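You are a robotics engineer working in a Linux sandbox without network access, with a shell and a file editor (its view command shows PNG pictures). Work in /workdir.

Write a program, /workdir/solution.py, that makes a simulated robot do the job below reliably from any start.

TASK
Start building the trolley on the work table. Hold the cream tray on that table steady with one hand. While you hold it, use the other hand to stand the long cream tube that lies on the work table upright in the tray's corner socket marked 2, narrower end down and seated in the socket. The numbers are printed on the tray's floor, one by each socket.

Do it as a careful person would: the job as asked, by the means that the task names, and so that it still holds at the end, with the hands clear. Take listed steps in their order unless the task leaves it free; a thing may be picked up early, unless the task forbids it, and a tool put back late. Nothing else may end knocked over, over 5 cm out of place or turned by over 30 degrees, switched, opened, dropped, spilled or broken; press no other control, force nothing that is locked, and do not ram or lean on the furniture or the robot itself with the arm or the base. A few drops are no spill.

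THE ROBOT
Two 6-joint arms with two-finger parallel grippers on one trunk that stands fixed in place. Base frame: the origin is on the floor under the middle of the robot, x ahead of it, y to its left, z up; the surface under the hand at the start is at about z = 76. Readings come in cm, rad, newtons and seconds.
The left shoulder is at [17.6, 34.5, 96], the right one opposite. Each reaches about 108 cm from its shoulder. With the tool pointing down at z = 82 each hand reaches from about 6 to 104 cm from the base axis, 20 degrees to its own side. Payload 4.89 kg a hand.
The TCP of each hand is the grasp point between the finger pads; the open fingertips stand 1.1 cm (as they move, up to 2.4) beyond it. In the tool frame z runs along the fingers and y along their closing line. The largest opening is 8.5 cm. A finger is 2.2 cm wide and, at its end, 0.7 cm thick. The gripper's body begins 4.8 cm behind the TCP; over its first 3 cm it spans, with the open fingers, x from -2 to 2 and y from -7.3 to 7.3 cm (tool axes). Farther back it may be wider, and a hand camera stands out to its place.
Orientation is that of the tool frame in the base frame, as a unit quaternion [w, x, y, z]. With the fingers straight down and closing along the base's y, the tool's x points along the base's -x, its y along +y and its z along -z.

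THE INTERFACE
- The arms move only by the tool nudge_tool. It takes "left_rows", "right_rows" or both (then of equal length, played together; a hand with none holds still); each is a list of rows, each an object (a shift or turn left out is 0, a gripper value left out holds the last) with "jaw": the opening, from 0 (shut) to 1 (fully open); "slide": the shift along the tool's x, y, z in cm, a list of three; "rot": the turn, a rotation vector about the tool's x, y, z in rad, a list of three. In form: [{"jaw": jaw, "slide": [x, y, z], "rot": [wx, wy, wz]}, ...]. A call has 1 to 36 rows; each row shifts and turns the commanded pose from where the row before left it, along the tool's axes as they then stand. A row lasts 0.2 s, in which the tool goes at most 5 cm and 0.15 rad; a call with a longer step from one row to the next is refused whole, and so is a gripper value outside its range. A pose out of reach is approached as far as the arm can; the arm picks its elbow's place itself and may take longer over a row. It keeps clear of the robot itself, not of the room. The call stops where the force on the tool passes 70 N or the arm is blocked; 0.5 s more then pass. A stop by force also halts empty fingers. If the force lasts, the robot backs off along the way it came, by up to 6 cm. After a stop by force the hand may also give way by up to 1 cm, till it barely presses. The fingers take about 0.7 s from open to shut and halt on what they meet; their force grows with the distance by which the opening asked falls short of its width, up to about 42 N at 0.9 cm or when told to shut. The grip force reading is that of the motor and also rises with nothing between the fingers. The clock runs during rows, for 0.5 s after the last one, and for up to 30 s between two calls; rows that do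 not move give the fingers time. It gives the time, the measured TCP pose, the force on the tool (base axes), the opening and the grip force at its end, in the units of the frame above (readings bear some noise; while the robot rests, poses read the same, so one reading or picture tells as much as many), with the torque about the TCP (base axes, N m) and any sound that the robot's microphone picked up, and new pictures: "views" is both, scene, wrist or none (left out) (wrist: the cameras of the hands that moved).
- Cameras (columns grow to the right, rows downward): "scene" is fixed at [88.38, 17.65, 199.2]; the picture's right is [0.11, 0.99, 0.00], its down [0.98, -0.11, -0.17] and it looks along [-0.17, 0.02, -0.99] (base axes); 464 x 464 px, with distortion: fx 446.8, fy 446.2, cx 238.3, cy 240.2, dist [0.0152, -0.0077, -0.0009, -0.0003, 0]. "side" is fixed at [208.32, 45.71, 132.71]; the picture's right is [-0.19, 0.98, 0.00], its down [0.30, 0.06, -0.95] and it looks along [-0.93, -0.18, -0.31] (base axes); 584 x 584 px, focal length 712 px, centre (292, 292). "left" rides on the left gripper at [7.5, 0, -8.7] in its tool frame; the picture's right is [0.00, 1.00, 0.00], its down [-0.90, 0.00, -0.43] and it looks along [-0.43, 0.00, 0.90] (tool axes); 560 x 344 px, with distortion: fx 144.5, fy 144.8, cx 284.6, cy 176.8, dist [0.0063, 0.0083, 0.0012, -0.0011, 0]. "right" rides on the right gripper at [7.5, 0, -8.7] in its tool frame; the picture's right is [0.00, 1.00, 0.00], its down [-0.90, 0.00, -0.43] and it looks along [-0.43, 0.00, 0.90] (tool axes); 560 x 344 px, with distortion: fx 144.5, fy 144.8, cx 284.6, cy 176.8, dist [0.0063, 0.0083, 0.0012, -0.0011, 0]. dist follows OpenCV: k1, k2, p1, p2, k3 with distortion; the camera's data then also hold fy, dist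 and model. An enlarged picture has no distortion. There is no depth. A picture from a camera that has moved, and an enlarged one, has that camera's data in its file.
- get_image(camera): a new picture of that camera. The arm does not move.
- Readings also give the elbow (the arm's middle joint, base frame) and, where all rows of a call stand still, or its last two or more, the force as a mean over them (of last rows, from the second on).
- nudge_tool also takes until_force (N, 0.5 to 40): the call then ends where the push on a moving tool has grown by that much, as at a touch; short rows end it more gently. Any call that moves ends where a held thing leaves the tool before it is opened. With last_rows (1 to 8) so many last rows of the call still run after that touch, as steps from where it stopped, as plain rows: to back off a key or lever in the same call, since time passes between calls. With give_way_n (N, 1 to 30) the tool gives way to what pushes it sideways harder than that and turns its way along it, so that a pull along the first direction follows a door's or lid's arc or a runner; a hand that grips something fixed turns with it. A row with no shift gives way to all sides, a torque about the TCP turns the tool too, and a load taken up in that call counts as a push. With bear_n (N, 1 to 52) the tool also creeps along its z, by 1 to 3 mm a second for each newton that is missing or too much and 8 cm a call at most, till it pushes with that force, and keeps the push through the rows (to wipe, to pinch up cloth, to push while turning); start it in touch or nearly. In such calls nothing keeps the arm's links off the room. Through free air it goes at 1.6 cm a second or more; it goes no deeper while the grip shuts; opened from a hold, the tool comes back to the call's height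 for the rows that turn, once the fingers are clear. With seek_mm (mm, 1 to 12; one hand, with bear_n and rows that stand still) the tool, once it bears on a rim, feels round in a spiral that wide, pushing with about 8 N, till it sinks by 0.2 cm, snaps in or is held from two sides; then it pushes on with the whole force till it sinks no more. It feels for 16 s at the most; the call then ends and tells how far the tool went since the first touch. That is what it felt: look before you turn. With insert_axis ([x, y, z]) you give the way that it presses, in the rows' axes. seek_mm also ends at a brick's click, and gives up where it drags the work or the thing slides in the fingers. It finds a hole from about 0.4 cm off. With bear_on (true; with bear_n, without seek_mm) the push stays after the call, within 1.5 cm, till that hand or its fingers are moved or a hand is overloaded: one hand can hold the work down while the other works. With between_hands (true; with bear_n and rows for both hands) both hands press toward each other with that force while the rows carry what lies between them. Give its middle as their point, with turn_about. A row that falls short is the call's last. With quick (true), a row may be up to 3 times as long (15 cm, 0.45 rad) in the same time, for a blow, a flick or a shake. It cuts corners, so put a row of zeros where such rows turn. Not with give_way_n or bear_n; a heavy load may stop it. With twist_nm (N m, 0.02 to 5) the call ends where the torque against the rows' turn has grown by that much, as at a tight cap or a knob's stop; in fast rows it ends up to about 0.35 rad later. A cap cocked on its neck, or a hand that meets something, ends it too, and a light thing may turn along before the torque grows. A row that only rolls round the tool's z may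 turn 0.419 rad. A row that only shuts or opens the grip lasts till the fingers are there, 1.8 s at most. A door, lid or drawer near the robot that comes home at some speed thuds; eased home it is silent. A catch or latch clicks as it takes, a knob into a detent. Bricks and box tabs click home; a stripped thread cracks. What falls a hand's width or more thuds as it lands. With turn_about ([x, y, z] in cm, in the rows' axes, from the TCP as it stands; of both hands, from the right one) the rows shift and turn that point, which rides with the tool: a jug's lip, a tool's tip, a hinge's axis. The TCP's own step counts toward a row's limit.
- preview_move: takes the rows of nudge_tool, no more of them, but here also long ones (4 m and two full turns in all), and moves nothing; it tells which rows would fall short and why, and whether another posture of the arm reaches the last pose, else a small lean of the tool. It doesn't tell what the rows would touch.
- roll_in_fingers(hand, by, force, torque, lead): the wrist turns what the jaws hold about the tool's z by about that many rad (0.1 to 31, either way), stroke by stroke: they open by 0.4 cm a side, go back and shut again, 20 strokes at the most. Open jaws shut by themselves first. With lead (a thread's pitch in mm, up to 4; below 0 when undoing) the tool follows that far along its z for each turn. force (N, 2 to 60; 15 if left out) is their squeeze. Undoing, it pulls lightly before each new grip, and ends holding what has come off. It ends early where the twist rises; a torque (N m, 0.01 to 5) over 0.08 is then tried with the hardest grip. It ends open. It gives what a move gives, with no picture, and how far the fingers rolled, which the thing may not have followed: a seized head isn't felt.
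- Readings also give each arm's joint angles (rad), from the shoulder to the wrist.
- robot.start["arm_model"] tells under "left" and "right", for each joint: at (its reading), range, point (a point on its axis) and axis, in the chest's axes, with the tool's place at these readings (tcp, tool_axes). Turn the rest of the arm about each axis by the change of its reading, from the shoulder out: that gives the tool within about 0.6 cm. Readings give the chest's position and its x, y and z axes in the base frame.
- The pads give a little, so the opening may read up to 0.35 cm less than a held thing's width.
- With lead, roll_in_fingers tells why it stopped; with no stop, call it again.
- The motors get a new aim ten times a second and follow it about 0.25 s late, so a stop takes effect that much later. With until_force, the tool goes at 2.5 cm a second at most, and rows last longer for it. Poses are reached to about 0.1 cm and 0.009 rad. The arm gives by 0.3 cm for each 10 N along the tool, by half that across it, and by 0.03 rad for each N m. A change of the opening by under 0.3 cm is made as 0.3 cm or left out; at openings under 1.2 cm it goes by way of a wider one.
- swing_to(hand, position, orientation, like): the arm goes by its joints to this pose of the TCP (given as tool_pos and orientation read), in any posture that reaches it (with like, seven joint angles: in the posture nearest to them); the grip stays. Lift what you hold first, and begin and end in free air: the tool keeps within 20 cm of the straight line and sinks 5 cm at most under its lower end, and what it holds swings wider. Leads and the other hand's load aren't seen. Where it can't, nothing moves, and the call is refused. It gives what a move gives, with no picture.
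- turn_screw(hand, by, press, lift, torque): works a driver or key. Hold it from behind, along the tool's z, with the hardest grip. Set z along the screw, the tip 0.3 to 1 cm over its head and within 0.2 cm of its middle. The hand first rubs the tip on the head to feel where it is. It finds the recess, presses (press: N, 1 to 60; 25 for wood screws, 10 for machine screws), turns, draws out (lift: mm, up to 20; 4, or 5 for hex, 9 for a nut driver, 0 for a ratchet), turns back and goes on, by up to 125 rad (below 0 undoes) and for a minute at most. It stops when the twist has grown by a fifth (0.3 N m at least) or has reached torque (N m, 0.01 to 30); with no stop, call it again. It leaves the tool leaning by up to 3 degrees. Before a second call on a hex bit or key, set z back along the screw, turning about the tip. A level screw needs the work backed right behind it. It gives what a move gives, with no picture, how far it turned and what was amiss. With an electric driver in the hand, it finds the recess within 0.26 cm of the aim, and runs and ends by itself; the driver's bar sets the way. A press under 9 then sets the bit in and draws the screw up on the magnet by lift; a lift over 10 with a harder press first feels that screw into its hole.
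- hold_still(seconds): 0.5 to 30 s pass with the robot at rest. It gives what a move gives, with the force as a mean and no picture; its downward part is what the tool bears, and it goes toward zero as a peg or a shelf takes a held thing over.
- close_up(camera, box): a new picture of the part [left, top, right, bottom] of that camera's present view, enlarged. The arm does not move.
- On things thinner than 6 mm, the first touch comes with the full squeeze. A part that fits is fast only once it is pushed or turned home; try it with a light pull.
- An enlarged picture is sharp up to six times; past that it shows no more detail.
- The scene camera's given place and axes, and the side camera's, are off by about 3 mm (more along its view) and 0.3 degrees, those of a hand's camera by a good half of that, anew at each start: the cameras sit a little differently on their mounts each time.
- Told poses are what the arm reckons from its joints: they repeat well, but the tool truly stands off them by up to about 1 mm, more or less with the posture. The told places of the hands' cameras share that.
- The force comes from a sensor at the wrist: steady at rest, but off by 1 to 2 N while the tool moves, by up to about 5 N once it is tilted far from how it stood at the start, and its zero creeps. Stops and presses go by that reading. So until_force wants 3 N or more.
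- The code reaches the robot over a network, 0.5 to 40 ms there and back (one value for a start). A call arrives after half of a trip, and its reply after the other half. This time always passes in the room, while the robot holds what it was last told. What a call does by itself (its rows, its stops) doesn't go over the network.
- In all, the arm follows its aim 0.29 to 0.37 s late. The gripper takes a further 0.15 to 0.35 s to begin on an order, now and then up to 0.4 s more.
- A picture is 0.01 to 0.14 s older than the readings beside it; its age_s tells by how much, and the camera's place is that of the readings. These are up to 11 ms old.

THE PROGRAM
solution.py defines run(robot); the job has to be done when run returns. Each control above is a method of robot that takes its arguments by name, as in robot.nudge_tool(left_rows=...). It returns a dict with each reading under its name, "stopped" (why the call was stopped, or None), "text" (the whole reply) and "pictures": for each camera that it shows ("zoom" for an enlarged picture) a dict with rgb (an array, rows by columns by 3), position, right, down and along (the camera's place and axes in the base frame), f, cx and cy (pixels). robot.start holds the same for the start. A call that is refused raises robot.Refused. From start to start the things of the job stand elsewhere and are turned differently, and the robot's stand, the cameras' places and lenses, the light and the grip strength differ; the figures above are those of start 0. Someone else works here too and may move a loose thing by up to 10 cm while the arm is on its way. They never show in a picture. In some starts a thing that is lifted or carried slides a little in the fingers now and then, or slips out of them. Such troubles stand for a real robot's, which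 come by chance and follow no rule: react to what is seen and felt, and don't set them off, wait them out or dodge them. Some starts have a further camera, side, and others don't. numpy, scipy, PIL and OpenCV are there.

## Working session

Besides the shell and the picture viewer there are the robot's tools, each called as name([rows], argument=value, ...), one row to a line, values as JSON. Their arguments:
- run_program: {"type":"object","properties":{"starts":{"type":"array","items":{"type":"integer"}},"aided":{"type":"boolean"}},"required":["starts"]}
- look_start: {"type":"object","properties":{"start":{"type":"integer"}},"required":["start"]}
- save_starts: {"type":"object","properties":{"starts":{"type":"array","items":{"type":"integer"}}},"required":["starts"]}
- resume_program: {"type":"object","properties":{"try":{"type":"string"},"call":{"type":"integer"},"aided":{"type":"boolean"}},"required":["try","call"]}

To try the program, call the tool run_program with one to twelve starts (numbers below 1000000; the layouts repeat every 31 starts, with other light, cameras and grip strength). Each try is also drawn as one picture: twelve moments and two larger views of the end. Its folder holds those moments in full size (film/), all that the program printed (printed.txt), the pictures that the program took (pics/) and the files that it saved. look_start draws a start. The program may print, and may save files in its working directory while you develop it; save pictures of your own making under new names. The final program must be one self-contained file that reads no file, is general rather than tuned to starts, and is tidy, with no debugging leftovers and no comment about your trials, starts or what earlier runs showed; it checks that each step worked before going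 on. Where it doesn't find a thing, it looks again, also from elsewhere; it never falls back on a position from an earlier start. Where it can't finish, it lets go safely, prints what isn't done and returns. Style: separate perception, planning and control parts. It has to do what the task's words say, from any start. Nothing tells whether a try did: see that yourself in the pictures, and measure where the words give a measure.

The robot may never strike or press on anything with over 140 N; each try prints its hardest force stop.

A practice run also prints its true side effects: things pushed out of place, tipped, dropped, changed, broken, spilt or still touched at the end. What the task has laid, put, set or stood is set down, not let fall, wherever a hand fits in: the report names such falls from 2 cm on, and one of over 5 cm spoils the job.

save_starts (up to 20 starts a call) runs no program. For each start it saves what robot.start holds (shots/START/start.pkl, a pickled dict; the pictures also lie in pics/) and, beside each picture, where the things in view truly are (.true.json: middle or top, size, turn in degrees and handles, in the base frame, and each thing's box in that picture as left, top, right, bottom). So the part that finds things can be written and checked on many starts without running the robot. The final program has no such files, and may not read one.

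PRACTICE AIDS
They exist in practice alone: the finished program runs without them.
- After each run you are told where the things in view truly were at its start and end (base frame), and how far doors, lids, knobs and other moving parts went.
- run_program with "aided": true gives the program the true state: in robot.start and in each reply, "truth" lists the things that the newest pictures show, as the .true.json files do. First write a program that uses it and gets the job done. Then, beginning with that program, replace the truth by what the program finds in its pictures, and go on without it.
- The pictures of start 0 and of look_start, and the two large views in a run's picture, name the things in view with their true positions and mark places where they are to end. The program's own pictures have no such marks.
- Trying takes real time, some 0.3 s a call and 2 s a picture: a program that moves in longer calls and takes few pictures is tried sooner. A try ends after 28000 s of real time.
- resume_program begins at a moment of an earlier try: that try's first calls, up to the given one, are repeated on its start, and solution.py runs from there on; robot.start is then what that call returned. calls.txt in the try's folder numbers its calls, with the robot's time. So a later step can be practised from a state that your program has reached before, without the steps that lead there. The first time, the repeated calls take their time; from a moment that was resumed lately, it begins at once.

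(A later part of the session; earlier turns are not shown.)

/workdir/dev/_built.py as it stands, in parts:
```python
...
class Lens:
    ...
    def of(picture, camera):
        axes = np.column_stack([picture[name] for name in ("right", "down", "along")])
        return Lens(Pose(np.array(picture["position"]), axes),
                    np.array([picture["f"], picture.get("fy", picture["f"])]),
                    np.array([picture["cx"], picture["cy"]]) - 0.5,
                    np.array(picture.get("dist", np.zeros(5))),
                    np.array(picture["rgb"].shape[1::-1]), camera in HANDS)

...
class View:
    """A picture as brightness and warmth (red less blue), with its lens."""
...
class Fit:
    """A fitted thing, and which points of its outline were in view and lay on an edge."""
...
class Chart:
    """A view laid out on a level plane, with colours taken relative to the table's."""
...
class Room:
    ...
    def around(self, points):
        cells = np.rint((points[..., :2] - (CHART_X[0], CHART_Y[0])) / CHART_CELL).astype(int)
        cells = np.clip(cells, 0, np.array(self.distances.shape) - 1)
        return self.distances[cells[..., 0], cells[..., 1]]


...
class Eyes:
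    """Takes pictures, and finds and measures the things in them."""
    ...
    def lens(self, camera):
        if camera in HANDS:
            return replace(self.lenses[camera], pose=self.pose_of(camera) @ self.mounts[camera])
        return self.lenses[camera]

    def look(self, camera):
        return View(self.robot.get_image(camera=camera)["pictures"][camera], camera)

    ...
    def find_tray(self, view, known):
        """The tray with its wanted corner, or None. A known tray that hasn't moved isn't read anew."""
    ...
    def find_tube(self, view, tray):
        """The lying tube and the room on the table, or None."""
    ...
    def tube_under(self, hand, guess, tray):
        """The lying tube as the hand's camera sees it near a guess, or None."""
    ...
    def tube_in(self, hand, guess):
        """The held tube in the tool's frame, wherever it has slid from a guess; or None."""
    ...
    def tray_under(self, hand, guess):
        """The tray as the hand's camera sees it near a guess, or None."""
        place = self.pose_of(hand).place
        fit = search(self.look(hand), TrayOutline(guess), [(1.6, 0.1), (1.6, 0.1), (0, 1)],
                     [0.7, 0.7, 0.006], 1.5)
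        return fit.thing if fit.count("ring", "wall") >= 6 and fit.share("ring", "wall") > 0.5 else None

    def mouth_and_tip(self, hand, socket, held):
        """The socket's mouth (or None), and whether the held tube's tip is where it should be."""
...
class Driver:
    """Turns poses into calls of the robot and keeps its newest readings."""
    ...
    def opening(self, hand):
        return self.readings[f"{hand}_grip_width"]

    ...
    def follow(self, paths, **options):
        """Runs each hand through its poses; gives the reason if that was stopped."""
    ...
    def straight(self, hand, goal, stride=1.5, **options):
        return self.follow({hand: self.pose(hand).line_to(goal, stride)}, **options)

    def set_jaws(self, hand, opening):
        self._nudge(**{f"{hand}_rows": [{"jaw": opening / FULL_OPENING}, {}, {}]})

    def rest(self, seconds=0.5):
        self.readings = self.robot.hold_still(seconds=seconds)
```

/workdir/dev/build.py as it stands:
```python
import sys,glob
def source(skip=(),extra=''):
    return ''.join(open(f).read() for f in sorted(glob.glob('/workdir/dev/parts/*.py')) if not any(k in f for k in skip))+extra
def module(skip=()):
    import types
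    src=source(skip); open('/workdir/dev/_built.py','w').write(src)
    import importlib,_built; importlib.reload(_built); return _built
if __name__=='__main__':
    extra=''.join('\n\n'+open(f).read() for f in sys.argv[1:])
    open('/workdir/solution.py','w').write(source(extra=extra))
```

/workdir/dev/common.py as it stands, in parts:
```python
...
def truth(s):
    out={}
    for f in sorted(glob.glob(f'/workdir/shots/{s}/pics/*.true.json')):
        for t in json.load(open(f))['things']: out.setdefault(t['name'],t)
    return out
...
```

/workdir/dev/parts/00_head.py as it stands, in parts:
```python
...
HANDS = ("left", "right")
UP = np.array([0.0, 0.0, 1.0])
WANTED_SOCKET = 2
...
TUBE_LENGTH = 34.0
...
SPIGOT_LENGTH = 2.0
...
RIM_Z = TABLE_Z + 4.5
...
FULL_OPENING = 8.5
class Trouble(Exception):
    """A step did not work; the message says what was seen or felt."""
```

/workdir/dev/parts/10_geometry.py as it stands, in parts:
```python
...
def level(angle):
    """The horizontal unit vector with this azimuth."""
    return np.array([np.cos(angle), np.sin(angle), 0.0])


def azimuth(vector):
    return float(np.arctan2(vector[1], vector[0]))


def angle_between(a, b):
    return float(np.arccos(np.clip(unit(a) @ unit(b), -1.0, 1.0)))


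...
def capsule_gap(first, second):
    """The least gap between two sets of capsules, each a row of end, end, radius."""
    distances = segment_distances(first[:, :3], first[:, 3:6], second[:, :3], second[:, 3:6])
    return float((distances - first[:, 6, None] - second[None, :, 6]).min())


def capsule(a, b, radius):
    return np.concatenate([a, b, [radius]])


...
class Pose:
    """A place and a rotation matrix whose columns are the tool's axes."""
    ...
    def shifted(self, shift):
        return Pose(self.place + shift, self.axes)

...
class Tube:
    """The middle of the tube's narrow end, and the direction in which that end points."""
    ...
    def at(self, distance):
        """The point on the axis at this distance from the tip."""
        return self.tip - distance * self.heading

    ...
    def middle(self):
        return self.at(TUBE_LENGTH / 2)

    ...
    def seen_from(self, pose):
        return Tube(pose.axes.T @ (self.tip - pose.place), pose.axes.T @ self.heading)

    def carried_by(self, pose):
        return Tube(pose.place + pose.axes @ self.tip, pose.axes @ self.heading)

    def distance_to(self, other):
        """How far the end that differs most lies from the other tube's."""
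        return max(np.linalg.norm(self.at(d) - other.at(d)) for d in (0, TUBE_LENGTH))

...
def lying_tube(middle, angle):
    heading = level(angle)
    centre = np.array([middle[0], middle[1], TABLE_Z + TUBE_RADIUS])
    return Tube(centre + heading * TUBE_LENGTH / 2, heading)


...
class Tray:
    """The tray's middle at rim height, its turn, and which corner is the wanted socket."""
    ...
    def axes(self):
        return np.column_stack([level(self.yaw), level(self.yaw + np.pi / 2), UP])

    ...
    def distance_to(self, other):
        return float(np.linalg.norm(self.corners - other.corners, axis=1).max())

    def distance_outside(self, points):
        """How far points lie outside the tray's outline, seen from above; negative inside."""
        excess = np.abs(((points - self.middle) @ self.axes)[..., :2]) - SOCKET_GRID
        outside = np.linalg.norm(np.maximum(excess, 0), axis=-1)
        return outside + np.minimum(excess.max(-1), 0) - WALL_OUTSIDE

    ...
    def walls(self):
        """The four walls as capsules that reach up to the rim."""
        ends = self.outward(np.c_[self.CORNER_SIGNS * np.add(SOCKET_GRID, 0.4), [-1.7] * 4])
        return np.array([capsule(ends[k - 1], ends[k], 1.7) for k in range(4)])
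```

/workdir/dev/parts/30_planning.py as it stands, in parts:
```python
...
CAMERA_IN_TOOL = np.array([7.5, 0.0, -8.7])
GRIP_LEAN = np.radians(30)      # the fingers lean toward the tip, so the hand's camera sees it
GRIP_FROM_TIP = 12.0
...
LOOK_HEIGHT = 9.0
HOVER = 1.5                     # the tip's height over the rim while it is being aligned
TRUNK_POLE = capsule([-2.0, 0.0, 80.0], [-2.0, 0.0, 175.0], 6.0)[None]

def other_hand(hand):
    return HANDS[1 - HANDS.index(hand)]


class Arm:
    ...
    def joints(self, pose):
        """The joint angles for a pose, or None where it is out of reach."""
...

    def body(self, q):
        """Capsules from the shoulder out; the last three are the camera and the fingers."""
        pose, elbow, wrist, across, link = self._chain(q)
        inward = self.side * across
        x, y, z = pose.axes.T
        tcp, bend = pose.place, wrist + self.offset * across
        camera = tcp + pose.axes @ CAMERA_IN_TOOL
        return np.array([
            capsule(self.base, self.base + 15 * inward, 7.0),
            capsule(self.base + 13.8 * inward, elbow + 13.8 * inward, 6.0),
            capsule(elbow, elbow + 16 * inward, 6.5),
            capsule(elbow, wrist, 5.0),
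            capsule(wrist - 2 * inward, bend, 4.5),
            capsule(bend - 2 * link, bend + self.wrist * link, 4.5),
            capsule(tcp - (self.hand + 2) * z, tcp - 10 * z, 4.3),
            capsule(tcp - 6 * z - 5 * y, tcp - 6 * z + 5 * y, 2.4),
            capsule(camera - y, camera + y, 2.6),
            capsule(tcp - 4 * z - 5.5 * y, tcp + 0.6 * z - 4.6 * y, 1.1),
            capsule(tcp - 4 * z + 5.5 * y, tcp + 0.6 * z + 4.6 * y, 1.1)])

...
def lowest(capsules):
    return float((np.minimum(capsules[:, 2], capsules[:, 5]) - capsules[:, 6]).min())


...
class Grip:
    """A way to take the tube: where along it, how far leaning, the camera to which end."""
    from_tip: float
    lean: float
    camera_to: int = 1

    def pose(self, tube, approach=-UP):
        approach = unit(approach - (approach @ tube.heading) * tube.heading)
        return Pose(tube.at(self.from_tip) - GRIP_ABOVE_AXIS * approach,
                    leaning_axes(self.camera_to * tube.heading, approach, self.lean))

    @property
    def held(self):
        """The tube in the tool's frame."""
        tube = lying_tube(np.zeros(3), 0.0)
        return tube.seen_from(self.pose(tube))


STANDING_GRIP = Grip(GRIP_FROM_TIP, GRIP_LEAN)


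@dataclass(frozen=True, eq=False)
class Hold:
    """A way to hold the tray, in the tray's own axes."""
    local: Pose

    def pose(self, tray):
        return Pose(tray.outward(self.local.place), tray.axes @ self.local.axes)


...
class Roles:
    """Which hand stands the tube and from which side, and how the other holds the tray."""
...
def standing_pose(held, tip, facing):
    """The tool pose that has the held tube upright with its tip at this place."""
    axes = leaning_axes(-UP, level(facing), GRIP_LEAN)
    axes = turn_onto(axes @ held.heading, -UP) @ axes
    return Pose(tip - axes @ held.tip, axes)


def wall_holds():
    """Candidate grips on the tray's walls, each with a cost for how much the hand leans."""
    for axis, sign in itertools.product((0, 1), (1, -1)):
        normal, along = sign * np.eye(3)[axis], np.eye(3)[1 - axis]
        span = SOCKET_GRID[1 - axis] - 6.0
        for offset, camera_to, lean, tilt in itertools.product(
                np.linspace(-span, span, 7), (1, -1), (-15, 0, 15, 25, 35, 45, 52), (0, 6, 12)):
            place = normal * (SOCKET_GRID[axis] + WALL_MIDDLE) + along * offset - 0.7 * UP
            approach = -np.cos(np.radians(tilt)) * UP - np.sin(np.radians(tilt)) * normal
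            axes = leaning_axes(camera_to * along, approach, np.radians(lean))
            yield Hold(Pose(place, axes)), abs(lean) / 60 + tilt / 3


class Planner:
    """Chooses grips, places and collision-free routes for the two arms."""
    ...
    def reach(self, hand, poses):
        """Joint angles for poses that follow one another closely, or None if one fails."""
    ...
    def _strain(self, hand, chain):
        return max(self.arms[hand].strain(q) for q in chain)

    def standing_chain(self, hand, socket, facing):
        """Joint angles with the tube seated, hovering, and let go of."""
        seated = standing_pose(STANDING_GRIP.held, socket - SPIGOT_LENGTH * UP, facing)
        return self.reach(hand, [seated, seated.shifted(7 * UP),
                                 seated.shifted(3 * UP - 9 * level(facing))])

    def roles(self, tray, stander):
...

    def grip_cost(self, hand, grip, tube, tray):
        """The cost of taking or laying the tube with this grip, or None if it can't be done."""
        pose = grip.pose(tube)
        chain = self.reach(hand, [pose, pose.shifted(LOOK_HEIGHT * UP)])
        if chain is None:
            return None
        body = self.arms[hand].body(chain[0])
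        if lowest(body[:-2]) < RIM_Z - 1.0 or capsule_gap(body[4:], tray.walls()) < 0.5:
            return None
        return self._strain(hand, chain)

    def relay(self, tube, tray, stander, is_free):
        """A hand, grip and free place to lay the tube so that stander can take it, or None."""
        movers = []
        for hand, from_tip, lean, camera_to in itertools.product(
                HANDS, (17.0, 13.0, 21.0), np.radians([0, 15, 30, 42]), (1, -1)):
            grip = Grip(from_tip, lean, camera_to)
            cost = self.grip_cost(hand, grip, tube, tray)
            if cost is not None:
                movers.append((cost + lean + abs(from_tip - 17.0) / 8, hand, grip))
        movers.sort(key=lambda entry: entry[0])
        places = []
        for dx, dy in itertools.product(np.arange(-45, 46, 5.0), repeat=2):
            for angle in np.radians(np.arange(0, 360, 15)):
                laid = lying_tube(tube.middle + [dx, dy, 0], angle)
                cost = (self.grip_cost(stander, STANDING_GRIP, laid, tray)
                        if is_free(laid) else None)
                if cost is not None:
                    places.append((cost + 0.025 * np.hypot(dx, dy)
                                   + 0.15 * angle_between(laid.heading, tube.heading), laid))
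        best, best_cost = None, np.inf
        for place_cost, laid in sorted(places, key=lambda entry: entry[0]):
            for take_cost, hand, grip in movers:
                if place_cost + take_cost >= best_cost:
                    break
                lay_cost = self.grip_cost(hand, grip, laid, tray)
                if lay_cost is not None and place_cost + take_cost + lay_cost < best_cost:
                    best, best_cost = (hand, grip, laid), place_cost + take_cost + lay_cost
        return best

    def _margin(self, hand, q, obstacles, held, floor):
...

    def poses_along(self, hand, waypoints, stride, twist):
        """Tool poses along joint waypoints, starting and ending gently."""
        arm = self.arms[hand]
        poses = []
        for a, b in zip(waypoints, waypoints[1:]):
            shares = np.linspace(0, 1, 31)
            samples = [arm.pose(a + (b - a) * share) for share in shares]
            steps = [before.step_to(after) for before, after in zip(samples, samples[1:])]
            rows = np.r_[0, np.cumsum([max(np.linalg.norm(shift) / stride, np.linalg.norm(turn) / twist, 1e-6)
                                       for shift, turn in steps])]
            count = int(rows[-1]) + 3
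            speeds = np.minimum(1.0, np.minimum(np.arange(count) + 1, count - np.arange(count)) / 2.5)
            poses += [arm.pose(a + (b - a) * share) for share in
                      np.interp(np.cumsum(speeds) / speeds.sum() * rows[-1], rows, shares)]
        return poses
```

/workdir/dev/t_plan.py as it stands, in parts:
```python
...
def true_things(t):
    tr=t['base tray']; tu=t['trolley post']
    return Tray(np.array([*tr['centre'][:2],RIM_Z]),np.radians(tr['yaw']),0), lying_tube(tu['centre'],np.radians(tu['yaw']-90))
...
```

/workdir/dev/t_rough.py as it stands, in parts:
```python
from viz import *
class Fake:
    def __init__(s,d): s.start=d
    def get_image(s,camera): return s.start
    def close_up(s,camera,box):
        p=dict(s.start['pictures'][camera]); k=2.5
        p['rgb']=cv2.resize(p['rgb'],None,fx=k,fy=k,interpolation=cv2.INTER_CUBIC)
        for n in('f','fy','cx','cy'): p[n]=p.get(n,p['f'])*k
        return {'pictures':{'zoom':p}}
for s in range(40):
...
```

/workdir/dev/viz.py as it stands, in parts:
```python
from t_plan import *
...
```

```bash
cd /workdir/dev; python - <<'E'
p='parts/30_planning.py'; s=open(p).read()
s=s.replace('''HOVER = 1.5                     # the tip's height over the rim while it is being aligned
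''','''HOVER = 3.2                     # the tip's height over the rim while the socket is measured
NARROW_OPENING = 5.0
''')
s=s.replace('''    def body(self, q):
        """Capsules from the shoulder out; the last three are the camera and the fingers."""''','''    def body(self, q, jaws=FULL_OPENING):
        """Capsules from the shoulder out; the last three are the camera and the fingers."""''')
s=s.replace('''        camera = tcp + pose.axes @ CAMERA_IN_TOOL
''','''        camera = tcp + pose.axes @ CAMERA_IN_TOOL
        root, tip = (jaws / 2 + 1.25) * y, (jaws / 2 + 0.35) * y
''').replace('''            capsule(tcp - 4 * z - 5.5 * y, tcp + 0.6 * z - 4.6 * y, 1.1),
            capsule(tcp - 4 * z + 5.5 * y, tcp + 0.6 * z + 4.6 * y, 1.1)])''','''            capsule(tcp - 4 * z - root, tcp + 0.6 * z - tip, 1.1),
            capsule(tcp - 4 * z + root, tcp + 0.6 * z + tip, 1.1)])''')
s=s.replace('''    """A way to take the tube: where along it, how far leaning, the camera to which end."""
    from_tip: float
    lean: float
    camera_to: int = 1
''','''    """A way to take the tube: where, how far leaning, the camera to which end, how wide open."""
    from_tip: float
    lean: float
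    camera_to: int = 1
    jaws: float = FULL_OPENING
''')
s=s.replace('''STANDING_GRIP = Grip(GRIP_FROM_TIP, GRIP_LEAN)
''','''STANDING_GRIP = Grip(GRIP_FROM_TIP, GRIP_LEAN)


def moving_grips():
    """Grips for moving the tube on the table, with a cost each; the camera sees an end in all."""
    for from_end, lean, camera_to, jaws in itertools.product(
            (17.0, 14.0, 11.0, 8.0), (30, 42, 20), (1, -1), (FULL_OPENING, NARROW_OPENING)):
        from_tip = from_end if camera_to > 0 else TUBE_LENGTH - from_end
        cost = (17 - from_end) ** 2 / 30 + abs(lean - 30) / 20 + (FULL_OPENING - jaws) / 7
        yield Grip(from_tip, np.radians(lean), camera_to, jaws), cost
''')
s=s.replace('''        """Joint angles with the tube seated, hovering, and let go of."""
        seated = standing_pose(STANDING_GRIP.held, socket - SPIGOT_LENGTH * UP, facing)
        return self.reach(hand, [seated, seated.shifted(7 * UP),
                                 seated.shifted(3 * UP - 9 * level(facing))])
''','''        """Joint angles with the tube seated, hovering, waiting, and let go of."""
        seated = standing_pose(STANDING_GRIP.held, socket - SPIGOT_LENGTH * UP, facing)
        return self.reach(hand, [seated, seated.shifted(7 * UP),
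                                 waiting_pose(STANDING_GRIP.held, socket, facing),
                                 seated.shifted(backing_off(facing))])
''')
s=s.replace('''def wall_holds():''','''def waiting_pose(held, socket, facing):
    return standing_pose(held, socket + 4.5 * UP - 7 * level(facing), facing)


def backing_off(facing):
    return 3 * UP - 9 * level(facing)


def free_places(near, tray, room):
    """Ways to lay the tube on bare table, each with a cost for crowding and for the way there."""
    for dx, dy in itertools.product(np.arange(-45, 46, 5.0), repeat=2):
        if room.around(near.middle + [dx, dy, 0]) < 5:
            continue
        for angle in np.radians(np.arange(0, 360, 15)):
            laid = lying_tube(near.middle + [dx, dy, 0], angle)
            space = min(room.around(laid.points()).min(), tray.distance_outside(laid.points()).min())
            if space >= 5:
                yield laid, (0.025 * np.hypot(dx, dy) + 0.15 * angle_between(laid.heading, near.heading)
                             + 0.03 * max(0, 12 - space) ** 2)


def wall_holds():''')
a=s.index('    def grip_cost('); b=s.index('    def poses_along(')
s=s[:a]+'''    def grip_cost(self, hand, grip, tube, tray):
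        """The cost of taking or laying the tube with this grip, or None if it can't be done."""
        pose = grip.pose(tube)
        chain = self.reach(hand, [pose, pose.shifted(LOOK_HEIGHT * UP)])
        if chain is None:
            return None
        body = self.arms[hand].body(chain[0], grip.jaws)
        if lowest(body[:-2]) < RIM_Z - 1.0 or capsule_gap(body[4:], tray.walls()) < -0.6:
            return None
        return self._strain(hand, chain)

    def standing_grip(self, hand, tube, tray):
        """The grip with which this hand takes the tube to stand it, or None."""
        for jaws in (FULL_OPENING, NARROW_OPENING):
            grip = replace(STANDING_GRIP, jaws=jaws)
            if self.grip_cost(hand, grip, tube, tray) is not None:
                return grip
        return None

    def lay_place(self, hand, grip, near, tray, room):
        """The best free place for this hand to lay the tube down, or None."""
        options = [(cost + strain, laid) for laid, cost in free_places(near, tray, room)
                   if (strain := self.grip_cost(hand, grip, laid, tray)) is not None]
        return min(options, key=lambda entry: entry[0])[1] if options else None

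    def relay(self, tube, tray, room, stander):
        """A hand, grip and free place to lay the tube so that stander can take it, or None."""
        takes = [(cost + strain, hand, grip) for hand in HANDS for grip, cost in moving_grips()
                 if (strain := self.grip_cost(hand, grip, tube, tray)) is not None]
        places = [(cost + strain, laid) for laid, cost in free_places(tube, tray, room)
                  if (strain := self.grip_cost(stander, STANDING_GRIP, laid, tray)) is not None]
        takes.sort(key=lambda entry: entry[0])
        best, best_cost = None, np.inf
        for place_cost, laid in sorted(places, key=lambda entry: entry[0]):
            for take_cost, hand, grip in takes:
                if place_cost + take_cost >= best_cost:
                    break
                lay_cost = self.grip_cost(hand, grip, laid, tray)
                if lay_cost is not None and place_cost + take_cost + lay_cost < best_cost:
                    best, best_cost = (hand, grip, laid), place_cost + take_cost + lay_cost
        return best

    def _gaps(self, hand, q, obstacles, held):
        """A posture's gaps to the obstacles, to the arm itself, and to the height of the rim."""
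        arm = self.arms[hand]
        body = arm.body(q)
        gaps = [capsule_gap(body[2:], obstacles), capsule_gap(body[6:], body[[0, 1, 3]]) + 1.5,
                lowest(body[2:]) - RIM_Z]
        if held is None:
            return np.array(gaps)
        load = held.carried_by(arm.pose(q)).body()
        return np.array(gaps + [capsule_gap(load, obstacles), capsule_gap(load, body[:4]),
                                lowest(load) - RIM_Z])

    def route(self, hand, start, goal, obstacles, held=None):
        """Joint waypoints from start to goal that keep above the tray and clear of obstacles."""
        arm = self.arms[hand]
        obstacles = np.vstack([obstacles, TRUNK_POLE])
        at_goal = self._gaps(hand, goal, obstacles, held)
        if at_goal[::3].min() < 0.5:
            raise Trouble(f"something is where the {hand} arm should go")
        least = np.minimum(np.minimum(at_goal, self._gaps(hand, start, obstacles, held)), 2.5) - 0.3

        def is_clear(points):
            for a, b in zip(points, points[1:]):
                count = int(np.abs((b - a) * [3, 3, 2, 1.3, 1.3, 0.7]).sum() / 0.15) + 2
                if any((self._gaps(hand, q, obstacles, held) < least).any()
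                       for q in np.linspace(a, b, count)):
                    return False
            return True

        def raised(q, height):
            lifted = arm.joints(arm.pose(q).shifted(height * UP))
            return lifted if lifted is not None else q - [0, height / 90, 0, 0, 0, 0]

        def candidates():
            yield [start, goal]
            for height in (4, 8, 14, 22):
                yield [start, raised((start + goal) / 2, height), goal]
                yield [start, raised(start, height), raised(goal, height), goal]
            for spread in np.linspace(0.1, 0.8, 300):
                shares = np.sort(self.random.random((self.random.integers(1, 3), 1)), axis=0)
                detours = self.random.normal(0, spread, (len(shares), 6)) * [1, 0.6, 0.8, 0.6, 0.4, 0.6]
                yield [start, *np.clip(start + (goal - start) * shares + detours, *arm.limits.T), goal]

        for points in candidates():
            if is_clear(points):
                return points
        raise Trouble(f"no clear route for the {hand} arm")

'''+s[b:]
open(p,'w').write(s)
E
cat > parts/50_job.py <<'E'

# ======================================================================================
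# The job
# ======================================================================================

ROUNDS = 20
RELAY_COST = 3.0
TUBE_OPENINGS = (3.3, 3.8)      # what the jaws read with the tube well between them
WALL_OPENINGS = (1.0, 2.6)
SEATING_FORCE = 18.0


class Job:
    """The steps of the task. Each checks its result and raises Trouble where it isn't right."""

    def __init__(self, robot):
        self.refused = robot.Refused
        self.driver = Driver(robot)
        self.eyes = Eyes(robot, self.driver.pose)
        self.planner = Planner(robot.start)
        self.tray = self.tube = self.room = None
        self.carrier = self.grip = self.held = None
        self.standing = None

    # ---- Moving ---------------------------------------------------------------------------

    def travel(self, hand, goal):
        """Takes a hand along a clear route to a pose or to joint angles."""
        arms, driver, other = self.planner.arms, self.driver, other_hand(hand)
        posture = arms[hand].joints(goal) if isinstance(goal, Pose) else goal
        if posture is None:
            raise Trouble(f"the {hand} hand can't reach its goal")
        if np.abs(posture - driver.joints(hand)).max() < 0.02:
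            return
        obstacles = [arms[other].body(driver.joints(other))]
        if self.carrier == other:
            obstacles.append(self.held.carried_by(driver.pose(other)).body())
        if self.standing:
            obstacles.append(self.standing.body())
        held = self.held if self.carrier == hand else None
        waypoints = self.planner.route(hand, driver.joints(hand), posture, np.vstack(obstacles), held)
        poses = self.planner.poses_along(hand, waypoints, *((3.0, 0.1) if held else (4.0, 0.12)))
        stopped = driver.follow({hand: poses})
        if stopped or np.linalg.norm(driver.pose(hand).place - poses[-1].place) > 1.5:
            raise Trouble(f"the {hand} hand didn't arrive: {stopped or 'it fell short'}")

    def slide(self, hand, goal, stride=1.5, **options):
        """Takes a hand straight to a pose on a way that should be free."""
        if self.planner.arms[hand].joints(goal) is None:
            raise Trouble(f"the {hand} hand can't reach its goal")
        stopped = self.driver.straight(hand, goal, stride, **options)
        if stopped:
            raise Trouble(f"the {hand} hand was stopped: {stopped}")

    def rise(self, hand, height):
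        """Lifts a hand straight up, if it is lower than that, as far as the arm reaches."""
        pose = self.driver.pose(hand)
        for lift in np.arange(height - pose.place[2], 0.5, -1.0):
            if self.planner.arms[hand].joints(pose.shifted(lift * UP)) is not None:
                return self.slide(hand, pose.shifted(lift * UP))

    def withdraw(self):
        """Lays down what is held, lets go of the tray, and parks both arms."""
        if self.carrier:
            self.driver.rest(2.0)
            if self.driver.opening(self.carrier) > 2.0:
                self.put_back()
            self.carrier = None
        for hand in HANDS:
            if self.driver.opening(hand) < NARROW_OPENING - 0.5:
                self.driver.set_jaws(hand, NARROW_OPENING)
            self.rise(hand, RIM_Z + 7)
        try:
            self.park(HANDS)
        except Trouble:
            self.park(HANDS[::-1])

    def park(self, hands):
        for hand in hands:
            self.travel(hand, self.planner.arms[hand].park)

    # ---- Looking --------------------------------------------------------------------------

    def views(self):
        """Views of the table: the fixed camera's twice, then the hands' from above."""
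        yield self.eyes.look("scene")
        self.driver.rest(2.0)
        yield self.eyes.look("scene")

    def survey(self):
        """Finds the tray, its wanted socket and the lying tube."""
        tray = None
        for view in self.views():
            tray = tray or self.eyes.find_tray(view, self.tray)
            found = tray and self.eyes.find_tube(view, tray)
            if found:
                self.tray, (self.tube, self.room) = tray, found
                return
        raise Trouble("the tube wasn't found" if tray else "the tray's socket wasn't found")

    def measure_held(self):
        """Checks that the tube is still well in the fingers, and finds how it sits there."""
        hand = self.carrier
        if not TUBE_OPENINGS[0] < self.driver.opening(hand) < TUBE_OPENINGS[1]:
            raise Trouble(f"the {hand} jaws read {self.driver.opening(hand):.1f} cm, not the tube's width")
        held = self.eyes.tube_in(hand, self.held)
        if held is None:
            raise Trouble(f"the tube isn't seen in the {hand} hand")
        self.held, meant = held, self.grip.held
        along = held.tip @ held.heading - self.grip.from_tip
        deeper = held.at(held.tip @ held.heading)[2] - meant.at(meant.tip @ meant.heading)[2]
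        if angle_between(held.heading, meant.heading) > 0.25 or abs(along) > 4.5 or deeper > 1.0:
            raise Trouble(f"the tube has slid too far in the {hand} hand")

    # ---- Handling the tube ----------------------------------------------------------------

    def take(self, hand, grip):
        """Picks the lying tube up, looking at it again at each height on the way down."""
        self.driver.set_jaws(hand, grip.jaws)
        self.travel(hand, grip.pose(self.tube).shifted(LOOK_HEIGHT * UP))
        for height in (3.5, 0.0, None):
            seen = self.eyes.tube_under(hand, self.tube, self.tray)
            if seen is None or (height is None and seen.distance_to(self.tube) > 1.0):
                raise Trouble("the tube is no longer where it was seen")
            if height is not None:
                self.tube = seen
                self.slide(hand, grip.pose(seen).shifted(height * UP), 0.5, until_force=8)
        self.carrier, self.grip = hand, grip
        self.held = self.tube.seen_from(self.driver.pose(hand))
        self.driver.set_jaws(hand, 0)
        if not TUBE_OPENINGS[0] < self.driver.opening(hand) < TUBE_OPENINGS[1]:
            raise Trouble(f"the {hand} jaws didn't close on the tube")
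        self.slide(hand, self.driver.pose(hand).shifted(LOOK_HEIGHT * UP))
        self.measure_held()

    def lay(self, place):
        """Sets the held tube down by touch, and lets go of it."""
        hand, pose = self.carrier, self.grip.pose(place)
        above = self.driver.pose(hand).place - pose.place
        if np.hypot(*above[:2]) > 1.5 or angle_between(self.driver.pose(hand).axes[:, 0], pose.axes[:, 0]) > 0.1:
            self.rise(hand, self.driver.pose(hand).place[2] + RIM_Z + 3
                      - lowest(self.held.carried_by(self.driver.pose(hand)).body()))
            self.travel(hand, pose.shifted(LOOK_HEIGHT * UP))
        self.driver.straight(hand, pose.shifted(0.8 * UP), 0.5, until_force=6)
        self.driver.straight(hand, pose.shifted(-0.3 * UP), 0.2, until_force=5)
        self.driver.set_jaws(hand, self.grip.jaws)
        self.carrier = None

    def put_back(self):
        """Lays the held tube where it was taken from if the hand is still there, or on bare table."""
        pose = self.driver.pose(self.carrier)
        place = self.tube
        if np.hypot(*(pose.place - self.grip.pose(place).place)[:2]) > 1.5:
            place = self.planner.lay_place(self.carrier, self.grip, place, self.tray, self.room) or place
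        self.lay(place)

    # ---- Holding the tray -----------------------------------------------------------------

    def hold_tray(self, roles):
        """Grips a wall of the tray."""
        hand, tray = roles.holder, self.tray
        self.driver.set_jaws(hand, NARROW_OPENING)
        self.travel(hand, roles.hold.pose(tray).shifted(LOOK_HEIGHT * UP))
        for height in (3.5, 0.0):
            tray = self.eyes.tray_under(hand, tray)
            if tray is None:
                raise Trouble("the tray is no longer where it was seen")
            self.slide(hand, roles.hold.pose(tray).shifted(height * UP), 0.5, until_force=8)
        self.driver.set_jaws(hand, 0)
        self.check_hold(hand)
        return tray

    def check_hold(self, hand):
        if not WALL_OPENINGS[0] < self.driver.opening(hand) < WALL_OPENINGS[1]:
            raise Trouble(f"the {hand} hand hasn't got the tray's wall")

    # ---- Standing the tube ----------------------------------------------------------------

    def tip(self):
        return self.held.carried_by(self.driver.pose(self.carrier)).tip

    def find_mouth(self, socket, facing):
        """Hovers over the socket and measures its mouth with the camera that sees the tip."""
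        hand = self.carrier
        for _ in range(4):
            self.rise(hand, self.driver.pose(hand).place[2] + socket[2] + HOVER - self.tip()[2])
            self.slide(hand, standing_pose(self.held, socket + HOVER * UP, facing), 1.0)
            mouth, tip_is_there = self.eyes.mouth_and_tip(hand, socket, self.held)
            if not tip_is_there:
                self.measure_held()
            elif mouth is not None and np.hypot(*(mouth - socket)[:2]) < 0.6:
                return mouth
            socket = socket if mouth is None else mouth
        raise Trouble("the socket's mouth isn't seen under the tube")

    def press(self, mouth, facing, depth, force, stride):
        """Moves the tip down toward this depth in the socket until it is resisted."""
        goal = standing_pose(self.held, mouth - depth * UP, facing)
        self.driver.straight(self.carrier, goal, stride, until_force=force)
        if not TUBE_OPENINGS[0] < self.driver.opening(self.carrier) < TUBE_OPENINGS[1]:
            raise Trouble("the tube slipped on its way into the socket")
        return mouth[2] - self.tip()[2]

    def insert(self, socket, roles):
        """Lowers the tube into the socket and presses it home."""
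        hand, facing = self.carrier, roles.facing
        for _ in range(5):
            socket = self.find_mouth(socket, facing)
            self.check_hold(roles.holder)
            for _ in range(3):
                self.slide(hand, standing_pose(self.held, socket + 0.6 * UP, facing), 0.5)
                if np.hypot(*(self.tip() - socket)[:2]) < 0.03:
                    break
            depth = self.press(socket, facing, SPIGOT_LENGTH + 0.6, 6, 0.15)
            if depth > 0.6:
                depth = self.press(socket, facing, SPIGOT_LENGTH + 1.2, SEATING_FORCE, 0.1)
                if abs(depth - SPIGOT_LENGTH) < 0.5:
                    return socket
            else:
                eye, tube = self.eyes.lens(hand).pose.place, self.held.carried_by(self.driver.pose(hand))
                on_rim = eye + (tube.tip - eye) * (socket[2] - eye[2]) / (tube.tip[2] - eye[2])
                self.held = Tube(on_rim, tube.heading).seen_from(self.driver.pose(hand))
        raise Trouble("the tube doesn't go home in the socket")

    def stand(self, roles, grip):
        """Takes the tube, holds the tray, seats the tube, and lets go of the tube first."""
        hand = roles.stander
        self.take(hand, grip)
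        self.travel(hand, waiting_pose(self.held, self.tray.socket, roles.facing))
        self.measure_held()
        tray = self.hold_tray(roles)
        mouth = self.insert(tray.socket, roles)
        self.driver.set_jaws(hand, FULL_OPENING)
        self.carrier, self.standing = None, Tube(mouth - SPIGOT_LENGTH * UP, -UP)
        self.slide(hand, self.driver.pose(hand).shifted(backing_off(roles.facing)), 1.0)

    # ---- The whole ------------------------------------------------------------------------

    def work(self):
        """Stands the tube, or first moves it to where the hand that must stand it can take it."""
        planner, options = self.planner, []
        for hand in HANDS:
            roles = planner.roles(self.tray, hand)
            if roles:
                grip = planner.standing_grip(hand, self.tube, self.tray)
                options.append((roles.cost + (0 if grip else RELAY_COST), roles, grip))
        for _, roles, grip in sorted(options, key=lambda entry: entry[0]):
            if grip:
                return self.stand(roles, grip)
            relay = planner.relay(self.tube, self.tray, self.room, roles.stander)
            if relay:
                hand, grip, place = relay
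                self.take(hand, grip)
                return self.lay(place)
        raise Trouble("the arms can't reach both the tube and the socket")

    def is_done(self):
        return self.standing is not None

    def run(self):
        for _ in range(ROUNDS):
            try:
                self.withdraw()
                if self.is_done():
                    return True
                self.survey()
                self.work()
            except (Trouble, self.refused) as trouble:
                print(f"Trying again: {trouble}.")
        return False


def run(robot):
    if Job(robot).run():
        print(f"The tube stands seated in socket {WANTED_SOCKET}.")
    else:
        print(f"Not done: the tube doesn't stand in socket {WANTED_SOCKET}.")
E
cat > dbg.py <<'E'
def _dbg():
    import functools,time,traceback
    def f(x):
        if isinstance(x,Tube): return f'Tube({np.round(x.tip,2)},{np.round(x.heading,3)})'
        if isinstance(x,Tray): return f'Tray({np.round(x.middle[:2],2)},{np.degrees(x.yaw):.1f},s={np.round(x.socket[:2],2)})'
        if isinstance(x,Pose): return f'Pose({np.round(x.place,2)},z={np.round(x.axes[:,2],2)})'
        if isinstance(x,Grip): return f'Grip({x.from_tip},{np.degrees(x.lean):.0f},{x.camera_to},{x.jaws})'
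        if isinstance(x,Roles): return f'Roles({x.stander},{np.degrees(x.facing):.0f},{x.cost:.2f})'
        if isinstance(x,Fit): return f'Fit({f(x.thing)} '+' '.join(f'{p}={x.count(p)}/{(x.seen&(x.parts==p)).sum()}' for p in dict.fromkeys(x.parts))+')'
        if isinstance(x,np.ndarray): return str(np.round(x,2)) if x.size<7 else 'arr'
        if isinstance(x,(tuple,list)): return '('+', '.join(map(f,x[:5]))+')'
        if isinstance(x,float): return f'{x:.2f}'
        return str(x) if x is None or isinstance(x,(str,int,bool,np.bool_)) else type(x).__name__
    depth=[0]; pics=[0]
    def wrap(c,n,before=True):
        g=getattr(c,n) if c else globals()[n]
        @functools.wraps(g)
        def w(*a,**k):
            pad='  '*depth[0]
            if before: print(f'{pad}{n} '+' '.join(map(f,a[1:])))
            depth[0]+=1
            try: r=g(*a,**k)
            finally: depth[0]-=1
            if r is not None or not before: print(f'{pad}{n} -> {f(r)}')
            return r
        if c: setattr(c,n,w)
        else: globals()[n]=w
    for n in 'withdraw survey measure_held take lay put_back hold_tray find_mouth press insert stand is_done nudge_free'.split():
        if hasattr(Job,n): wrap(Job,n)
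    for n in 'find_tray find_tube tube_under tube_in tray_under mouth_and_tip standing_tube is_seated'.split():
        if hasattr(Eyes,n): wrap(Eyes,n,False)
    wrap(None,'refine',False)
    g=Driver._nudge
    def nudge(self,**k):
        r=g(self,**k); R=self.readings
        for h in HANDS:
            if h+'_rows' in k: print('  '*depth[0]+f"| t={R['t']} {h} n={len(k[h+'_rows'])} {R[h+'_tool_pos']} F={R[h+'_wrist_force']} w={R[h+'_grip_width']} g={R[h+'_gripper_force']} {(r or '')[:40]}",*[l for l in R['text'].split('\n') if 'sound' in l or 'hear' in l])
        return r
    Driver._nudge=nudge
    v=View.__init__
    def vi(self,p,c):
        v(self,p,c); pics[0]+=1; print('  '*depth[0]+f'# pic {pics[0]} {c} f={p["f"]:.0f}')
    View.__init__=vi
_dbg()
E
cat >> dbg.py <<'E'
_stand=Job.stand
def _s(self,roles,grip):
    _stand(self,roles,grip); self.eyes.close_up(roles.stander,self.standing.points(0,8),3)
Job.stand=_s
_done=Job.is_done
def _d(self):
    if self.standing: self.eyes.close_up('scene',self.standing.points(),5)
    return _done(self)
Job.is_done=_d
ROUNDS=8
E
python build.py dbg.py; cat > t_plan2.py <<'E'
from t_rough_lib import *
for s in range(31):
    d=load(s); tray,tube=true_things(truth(s)); P=Planner(d); t0=time.time()
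    room=Chart(View(d['pictures']['scene'],'scene'),77.75).room(tube); line=f'{s}'
    for h in HANDS:
        r=P.roles(tray,h)
        if r:
            g=P.standing_grip(h,tube,tray); line+=f' | {h} {r.cost:.2f} '
            if g: line+='direct'
            else:
                rl=P.relay(tube,tray,room,h)
                line+='relay '+(f'{rl[0]} {rl[1].from_tip} {np.degrees(rl[1].lean):.0f} {rl[1].camera_to} d={(rl[2].middle-tube.middle)[:2].round()} {np.degrees(azimuth(rl[2].heading)):.0f} room {room.around(rl[2].points()).min():.0f}' if rl else 'none')
    print(line,f'{time.time()-t0:.1f}s')
E
sed -n '1,/^for s in/p' t_rough.py | head -n -1 > t_rough_lib.py; python t_plan2.py
```

```text
0 | left 5.05 relay right 17.0 30 -1 d=[-10.  10.] 120 room 11 0.6s
1 | left 1.45 relay right 17.0 30 -1 d=[-10.  -0.] -75 room 11 0.5s
2 | left 0.40 relay right 17.0 30 -1 d=[-10.   0.] -75 room 10 0.5s
3 | left 0.71 relay right 17.0 30 -1 d=[-10.  -5.] -75 room 13 0.5s
4 | left 4.06 relay right 17.0 30 -1 d=[-5.  5.] -120 room 12 0.7s
5 | left 1.09 relay right 17.0 30 1 d=[-5.  5.] 150 room 10 | right 0.40 direct 0.7s
6 | left 2.72 relay right 17.0 30 -1 d=[-10.  -0.] -75 room 16 0.5s
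7 | right 1.54 direct 0.3s
8 | left 0.74 relay right 17.0 30 -1 d=[-10.   0.] -105 room 11 0.5s
9 | left 8.29 relay right 17.0 30 -1 d=[-10.   5.] -75 room 16 | right 0.50 direct 0.8s
10 | left 0.41 relay right 17.0 30 1 d=[ 0. 15.] 180 room 12 0.6s
11 | left 9.67 relay right 17.0 30 -1 d=[-5.  5.] -75 room 13 | right 0.40 direct 1.0s
12 | right 0.21 direct 0.8s
13 | left 0.94 relay right 17.0 30 -1 d=[-10.  -5.] -75 room 10 | right 2.15 direct 0.9s
14 | left 0.37 relay right 17.0 30 1 d=[-5. 10.] 150 room 11 0.6s
15 | left 0.26 relay right 17.0 30 1 d=[15.  5.] -120 room 9 0.4s
16 | left 0.84 direct | right 0.56 direct 0.4s
17 | left 4.82 relay right 17.0 30 -1 d=[-5.  0.] -135 room 12 0.6s
18 | left 0.69 relay right 17.0 30 -1 d=[-15.  -5.] -75 room 10 0.4s
19 | left 1.82 relay right 17.0 30 -1 d=[-10.   5.] -75 room 14 0.5s
20 | left 3.66 relay right 17.0 30 -1 d=[-10.  -0.] -75 room 10 | right 0.35 direct 0.8s
21 | left 0.49 relay right 17.0 30 1 d=[-5. 10.] 150 room 11 0.5s
22 | left 0.81 relay right 17.0 30 -1 d=[-10.  -0.] -90 room 13 0.5s
23 | left 2.33 relay right 17.0 30 -1 d=[-15.   5.] -75 room 9 | right 1.10 direct 0.5s
24 | left 2.28 relay right 17.0 30 -1 d=[-10.  -0.] -75 room 12 0.6s
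25 | left 0.30 relay right 17.0 30 1 d=[-20.  35.] 90 room 9 0.4s
26 | right 0.24 direct 0.7s
27 | left 2.67 relay right 17.0 30 -1 d=[-10.   5.] -75 room 13 | right 2.41 direct 0.7s
28 | left 7.84 relay right 17.0 30 -1 d=[-10.  -0.] -75 room 12 | right 0.31 direct 1.0s
29 | left 0.44 relay right 17.0 30 1 d=[-15.  10.] -90 room 11 0.4s
30 | left 0.53 relay right 17.0 30 -1 d=[-10.   0.] -75 room 11 0.5s
```

run_program(starts=[26,0])

```text
start 26: the program ran to its end; ended at 66 s after 50 calls; force stops 0; side effects: none; picture: runs/009_start26/film.png
truly, at the start (base frame, cm): base tray middle [83.3, 32.8, 78.3], turned -77.0 degrees; trolley post middle [70.2, -10.1, 77.7], turned -124.0 degrees; base tray socket number 2 top [62.6, 11.1, 78.5], turned -77.0 degrees
truly, at the end (base frame, cm): base tray middle [83.3, 32.8, 78.3], turned -77.0 degrees; trolley post middle [70.2, -10.1, 77.7], turned -124.0 degrees; base tray socket number 2 top [62.6, 11.1, 78.5], turned -77.0 degrees
64 -20.13  77.23],[ 0.828 -0.561 -0.004]) body=88/88 spigot=12/12 collar=12/12 tip=11/11 butt=11/11)
  find_tube -> None
Trying again: the tube wasn't found.
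withdraw 
is_done 
is_done -> False
survey 
  # pic 31 scene f=364
    # pic 32 scene f=793
    refine -> Fit(Tray([82.7  32.31],102.8,s=[103.41  53.95]) ring=59/80 wall=96/96)
  find_tray -> Tray([82.7  32.31],102.8,s=[61.99 10.67])
    # pic 33 scene f=1458
    refine -> Fit(Tube([55.46 -1.03 77.39],[-0.828  0.56   0.   ]) body=88/88 spigot=12/12 collar=12/12 tip=11/11 butt=11/11)
    refine -> Fit(Tube([55.47 -1.03 77.43],[-0.828  0.561  0.006]) body=88/88 spigot=12/12 collar=12/12 tip=11/11 butt=11/11)
    refine -> Fit(Tube([ 83.64 -20.13  77.22],[ 0.828 -0.561 -0.005]) body=88/88 spigot=12/12 collar=12/12 tip=11/11 butt=11/11)
  find_tube -> None
  # pic 34 scene f=364
    # pic 35 scene f=1458
    refine -> Fit(Tube([55.46 -1.03 77.39],[-0.828  0.56   0.   ]) body=88/88 spigot=12/12 collar=12/12 tip=11/11 butt=11/11)
    refine -> Fit(Tube([55.47 -1.03 77.43],[-0.828  0.561  0.006]) body=88/88 spigot=12/12 collar=12/12 tip=11/11 butt=11/11)
    refine -> Fit(Tube([ 83.65 -20.13  77.24],[ 0.828 -0.561 -0.004]) body=88/88 spigot=12/12 collar=12/12 tip=11/11 butt=11/11)
  find_tube -> None
Trying again: the tube wasn't found.
withdraw 
is_done 
is_done -> False
survey 
  # pic 36 scene f=364
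    # pic 37 scene f=793
    refine -> Fit(Tray([82.7  32.31],102.8,s=[103.42  53.95]) ring=61/80 wall=96/96)
  find_tray -> Tray([82.7  32.31],102.8,s=[61.99 10.68])
    # pic 38 scene f=1458
    refine -> Fit(Tube([55.46 -1.03 77.39],[-0.828  0.56   0.   ]) body=88/88 spigot=12/12 collar=12/12 tip=11/11 butt=11/11)
    refine -> Fit(Tube([55.47 -1.03 77.42],[-0.828  0.561  0.005]) body=88/88 spigot=12/12 collar=12/12 tip=11/11 butt=11/11)
    refine -> Fit(Tube([ 83.65 -20.13  77.24],[ 0.828 -0.561 -0.004]) body=88/88 spigot=12/12 collar=12/12 tip=11/11 butt=11/11)
  find_tube -> None
  # pic 39 scene f=364
    # pic 40 scene f=1458
    refine -> Fit(Tube([55.46 -1.03 77.39],[-0.828  0.56   0.   ]) body=88/88 spigot=12/12 collar=12/12 tip=11/11 butt=11/11)
    refine -> Fit(Tube([55.47 -1.03 77.43],[-0.828  0.561  0.006]) body=88/88 spigot=12/12 collar=12/12 tip=11/11 butt=11/11)
    refine -> Fit(Tube([ 83.64 -20.13  77.23],[ 0.828 -0.561 -0.005]) body=88/88 spigot=12/12 collar=12/12 tip=11/11 butt=11/11)
  find_tube -> None
Trying again: the tube wasn't found.
Not done: the tube doesn't stand in socket 2.

start 0: the program ran to its end; ended at 112 s after 67 calls; force stops 0; side effects: none; picture: runs/009_start0/film.png
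truly, at the start (base frame, cm): base tray middle [93.0, 37.2, 78.3], turned -6.0 degrees; trolley post middle [70.2, -15.1, 77.7], turned -124.0 degrees; base tray socket number 2 top [106.8, 10.6, 78.5], turned -6.0 degrees
truly, at the end (base frame, cm): base tray middle [93.0, 37.2, 78.3], turned -6.0 degrees; trolley post middle [65.1, -15.4, 77.7], turned -45.0 degrees; base tray socket number 2 top [106.8, 10.6, 78.5], turned -6.0 degrees
> Fit(Tube([ 53.04 -27.9   77.29],[-0.704 -0.71   0.015]) body=88/88 spigot=12/12 collar=12/12 tip=11/11 butt=11/11)
  find_tube -> None
Trying again: the tube wasn't found.
withdraw 
is_done 
is_done -> False
survey 
  # pic 35 scene f=447
    # pic 36 scene f=903
    refine -> Fit(Tray([92.95 36.94],174.2,s=[79.07 63.49]) ring=69/80 wall=96/96)
  find_tray -> Tray([92.95 36.94],174.2,s=[106.82  10.39])
    # pic 37 scene f=1652
    refine -> Fit(Tube([77.07 -3.64 77.46],[0.704 0.71  0.004]) body=88/88 spigot=12/12 collar=12/12 tip=11/11 butt=9/11)
    refine -> Fit(Tube([77.02 -3.74 76.86],[ 0.704  0.71  -0.008]) body=88/88 spigot=12/12 collar=12/12 tip=11/11 butt=9/11)
    refine -> Fit(Tube([ 53.04 -27.9   77.29],[-0.704 -0.71   0.015]) body=88/88 spigot=12/12 collar=12/12 tip=11/11 butt=11/11)
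  find_tube -> None
  # pic 38 scene f=447
    # pic 39 scene f=1652
    refine -> Fit(Tube([77.07 -3.64 77.47],[0.704 0.71  0.004]) body=88/88 spigot=12/12 collar=12/12 tip=11/11 butt=9/11)
    refine -> Fit(Tube([77.02 -3.73 76.88],[ 0.704  0.71  -0.008]) body=88/88 spigot=12/12 collar=12/12 tip=11/11 butt=10/11)
    refine -> Fit(Tube([ 53.04 -27.9   77.29],[-0.704 -0.71   0.015]) body=88/88 spigot=12/12 collar=12/12 tip=11/11 butt=11/11)
  find_tube -> None
Trying again: the tube wasn't found.
withdraw 
is_done 
is_done -> False
survey 
  # pic 40 scene f=447
    # pic 41 scene f=903
    refine -> Fit(Tray([92.94 36.94],174.2,s=[79.07 63.49]) ring=68/80 wall=96/96)
  find_tray -> Tray([92.94 36.94],174.2,s=[106.82  10.4 ])
    # pic 42 scene f=1652
    refine -> Fit(Tube([77.07 -3.64 77.46],[0.704 0.71  0.004]) body=88/88 spigot=12/12 collar=12/12 tip=11/11 butt=10/11)
    refine -> Fit(Tube([77.02 -3.74 76.86],[ 0.704  0.71  -0.008]) body=88/88 spigot=12/12 collar=12/12 tip=11/11 butt=10/11)
    refine -> Fit(Tube([ 53.04 -27.9   77.29],[-0.704 -0.71   0.016]) body=88/88 spigot=12/12 collar=12/12 tip=11/11 butt=11/11)
  find_tube -> None
  # pic 43 scene f=447
    # pic 44 scene f=1652
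    refine -> Fit(Tube([77.07 -3.64 77.46],[0.704 0.71  0.004]) body=88/88 spigot=12/12 collar=12/12 tip=11/11 butt=9/11)
    refine -> Fit(Tube([77.02 -3.74 76.85],[ 0.704  0.71  -0.008]) body=88/88 spigot=12/12 collar=12/12 tip=11/11 butt=10/11)
    refine -> Fit(Tube([ 53.04 -27.9   77.29],[-0.704 -0.71   0.015]) body=88/88 spigot=12/12 collar=12/12 tip=11/11 butt=11/11)
  find_tube -> None
Trying again: the tube wasn't found.
Not done: the tube doesn't stand in socket 2.
```

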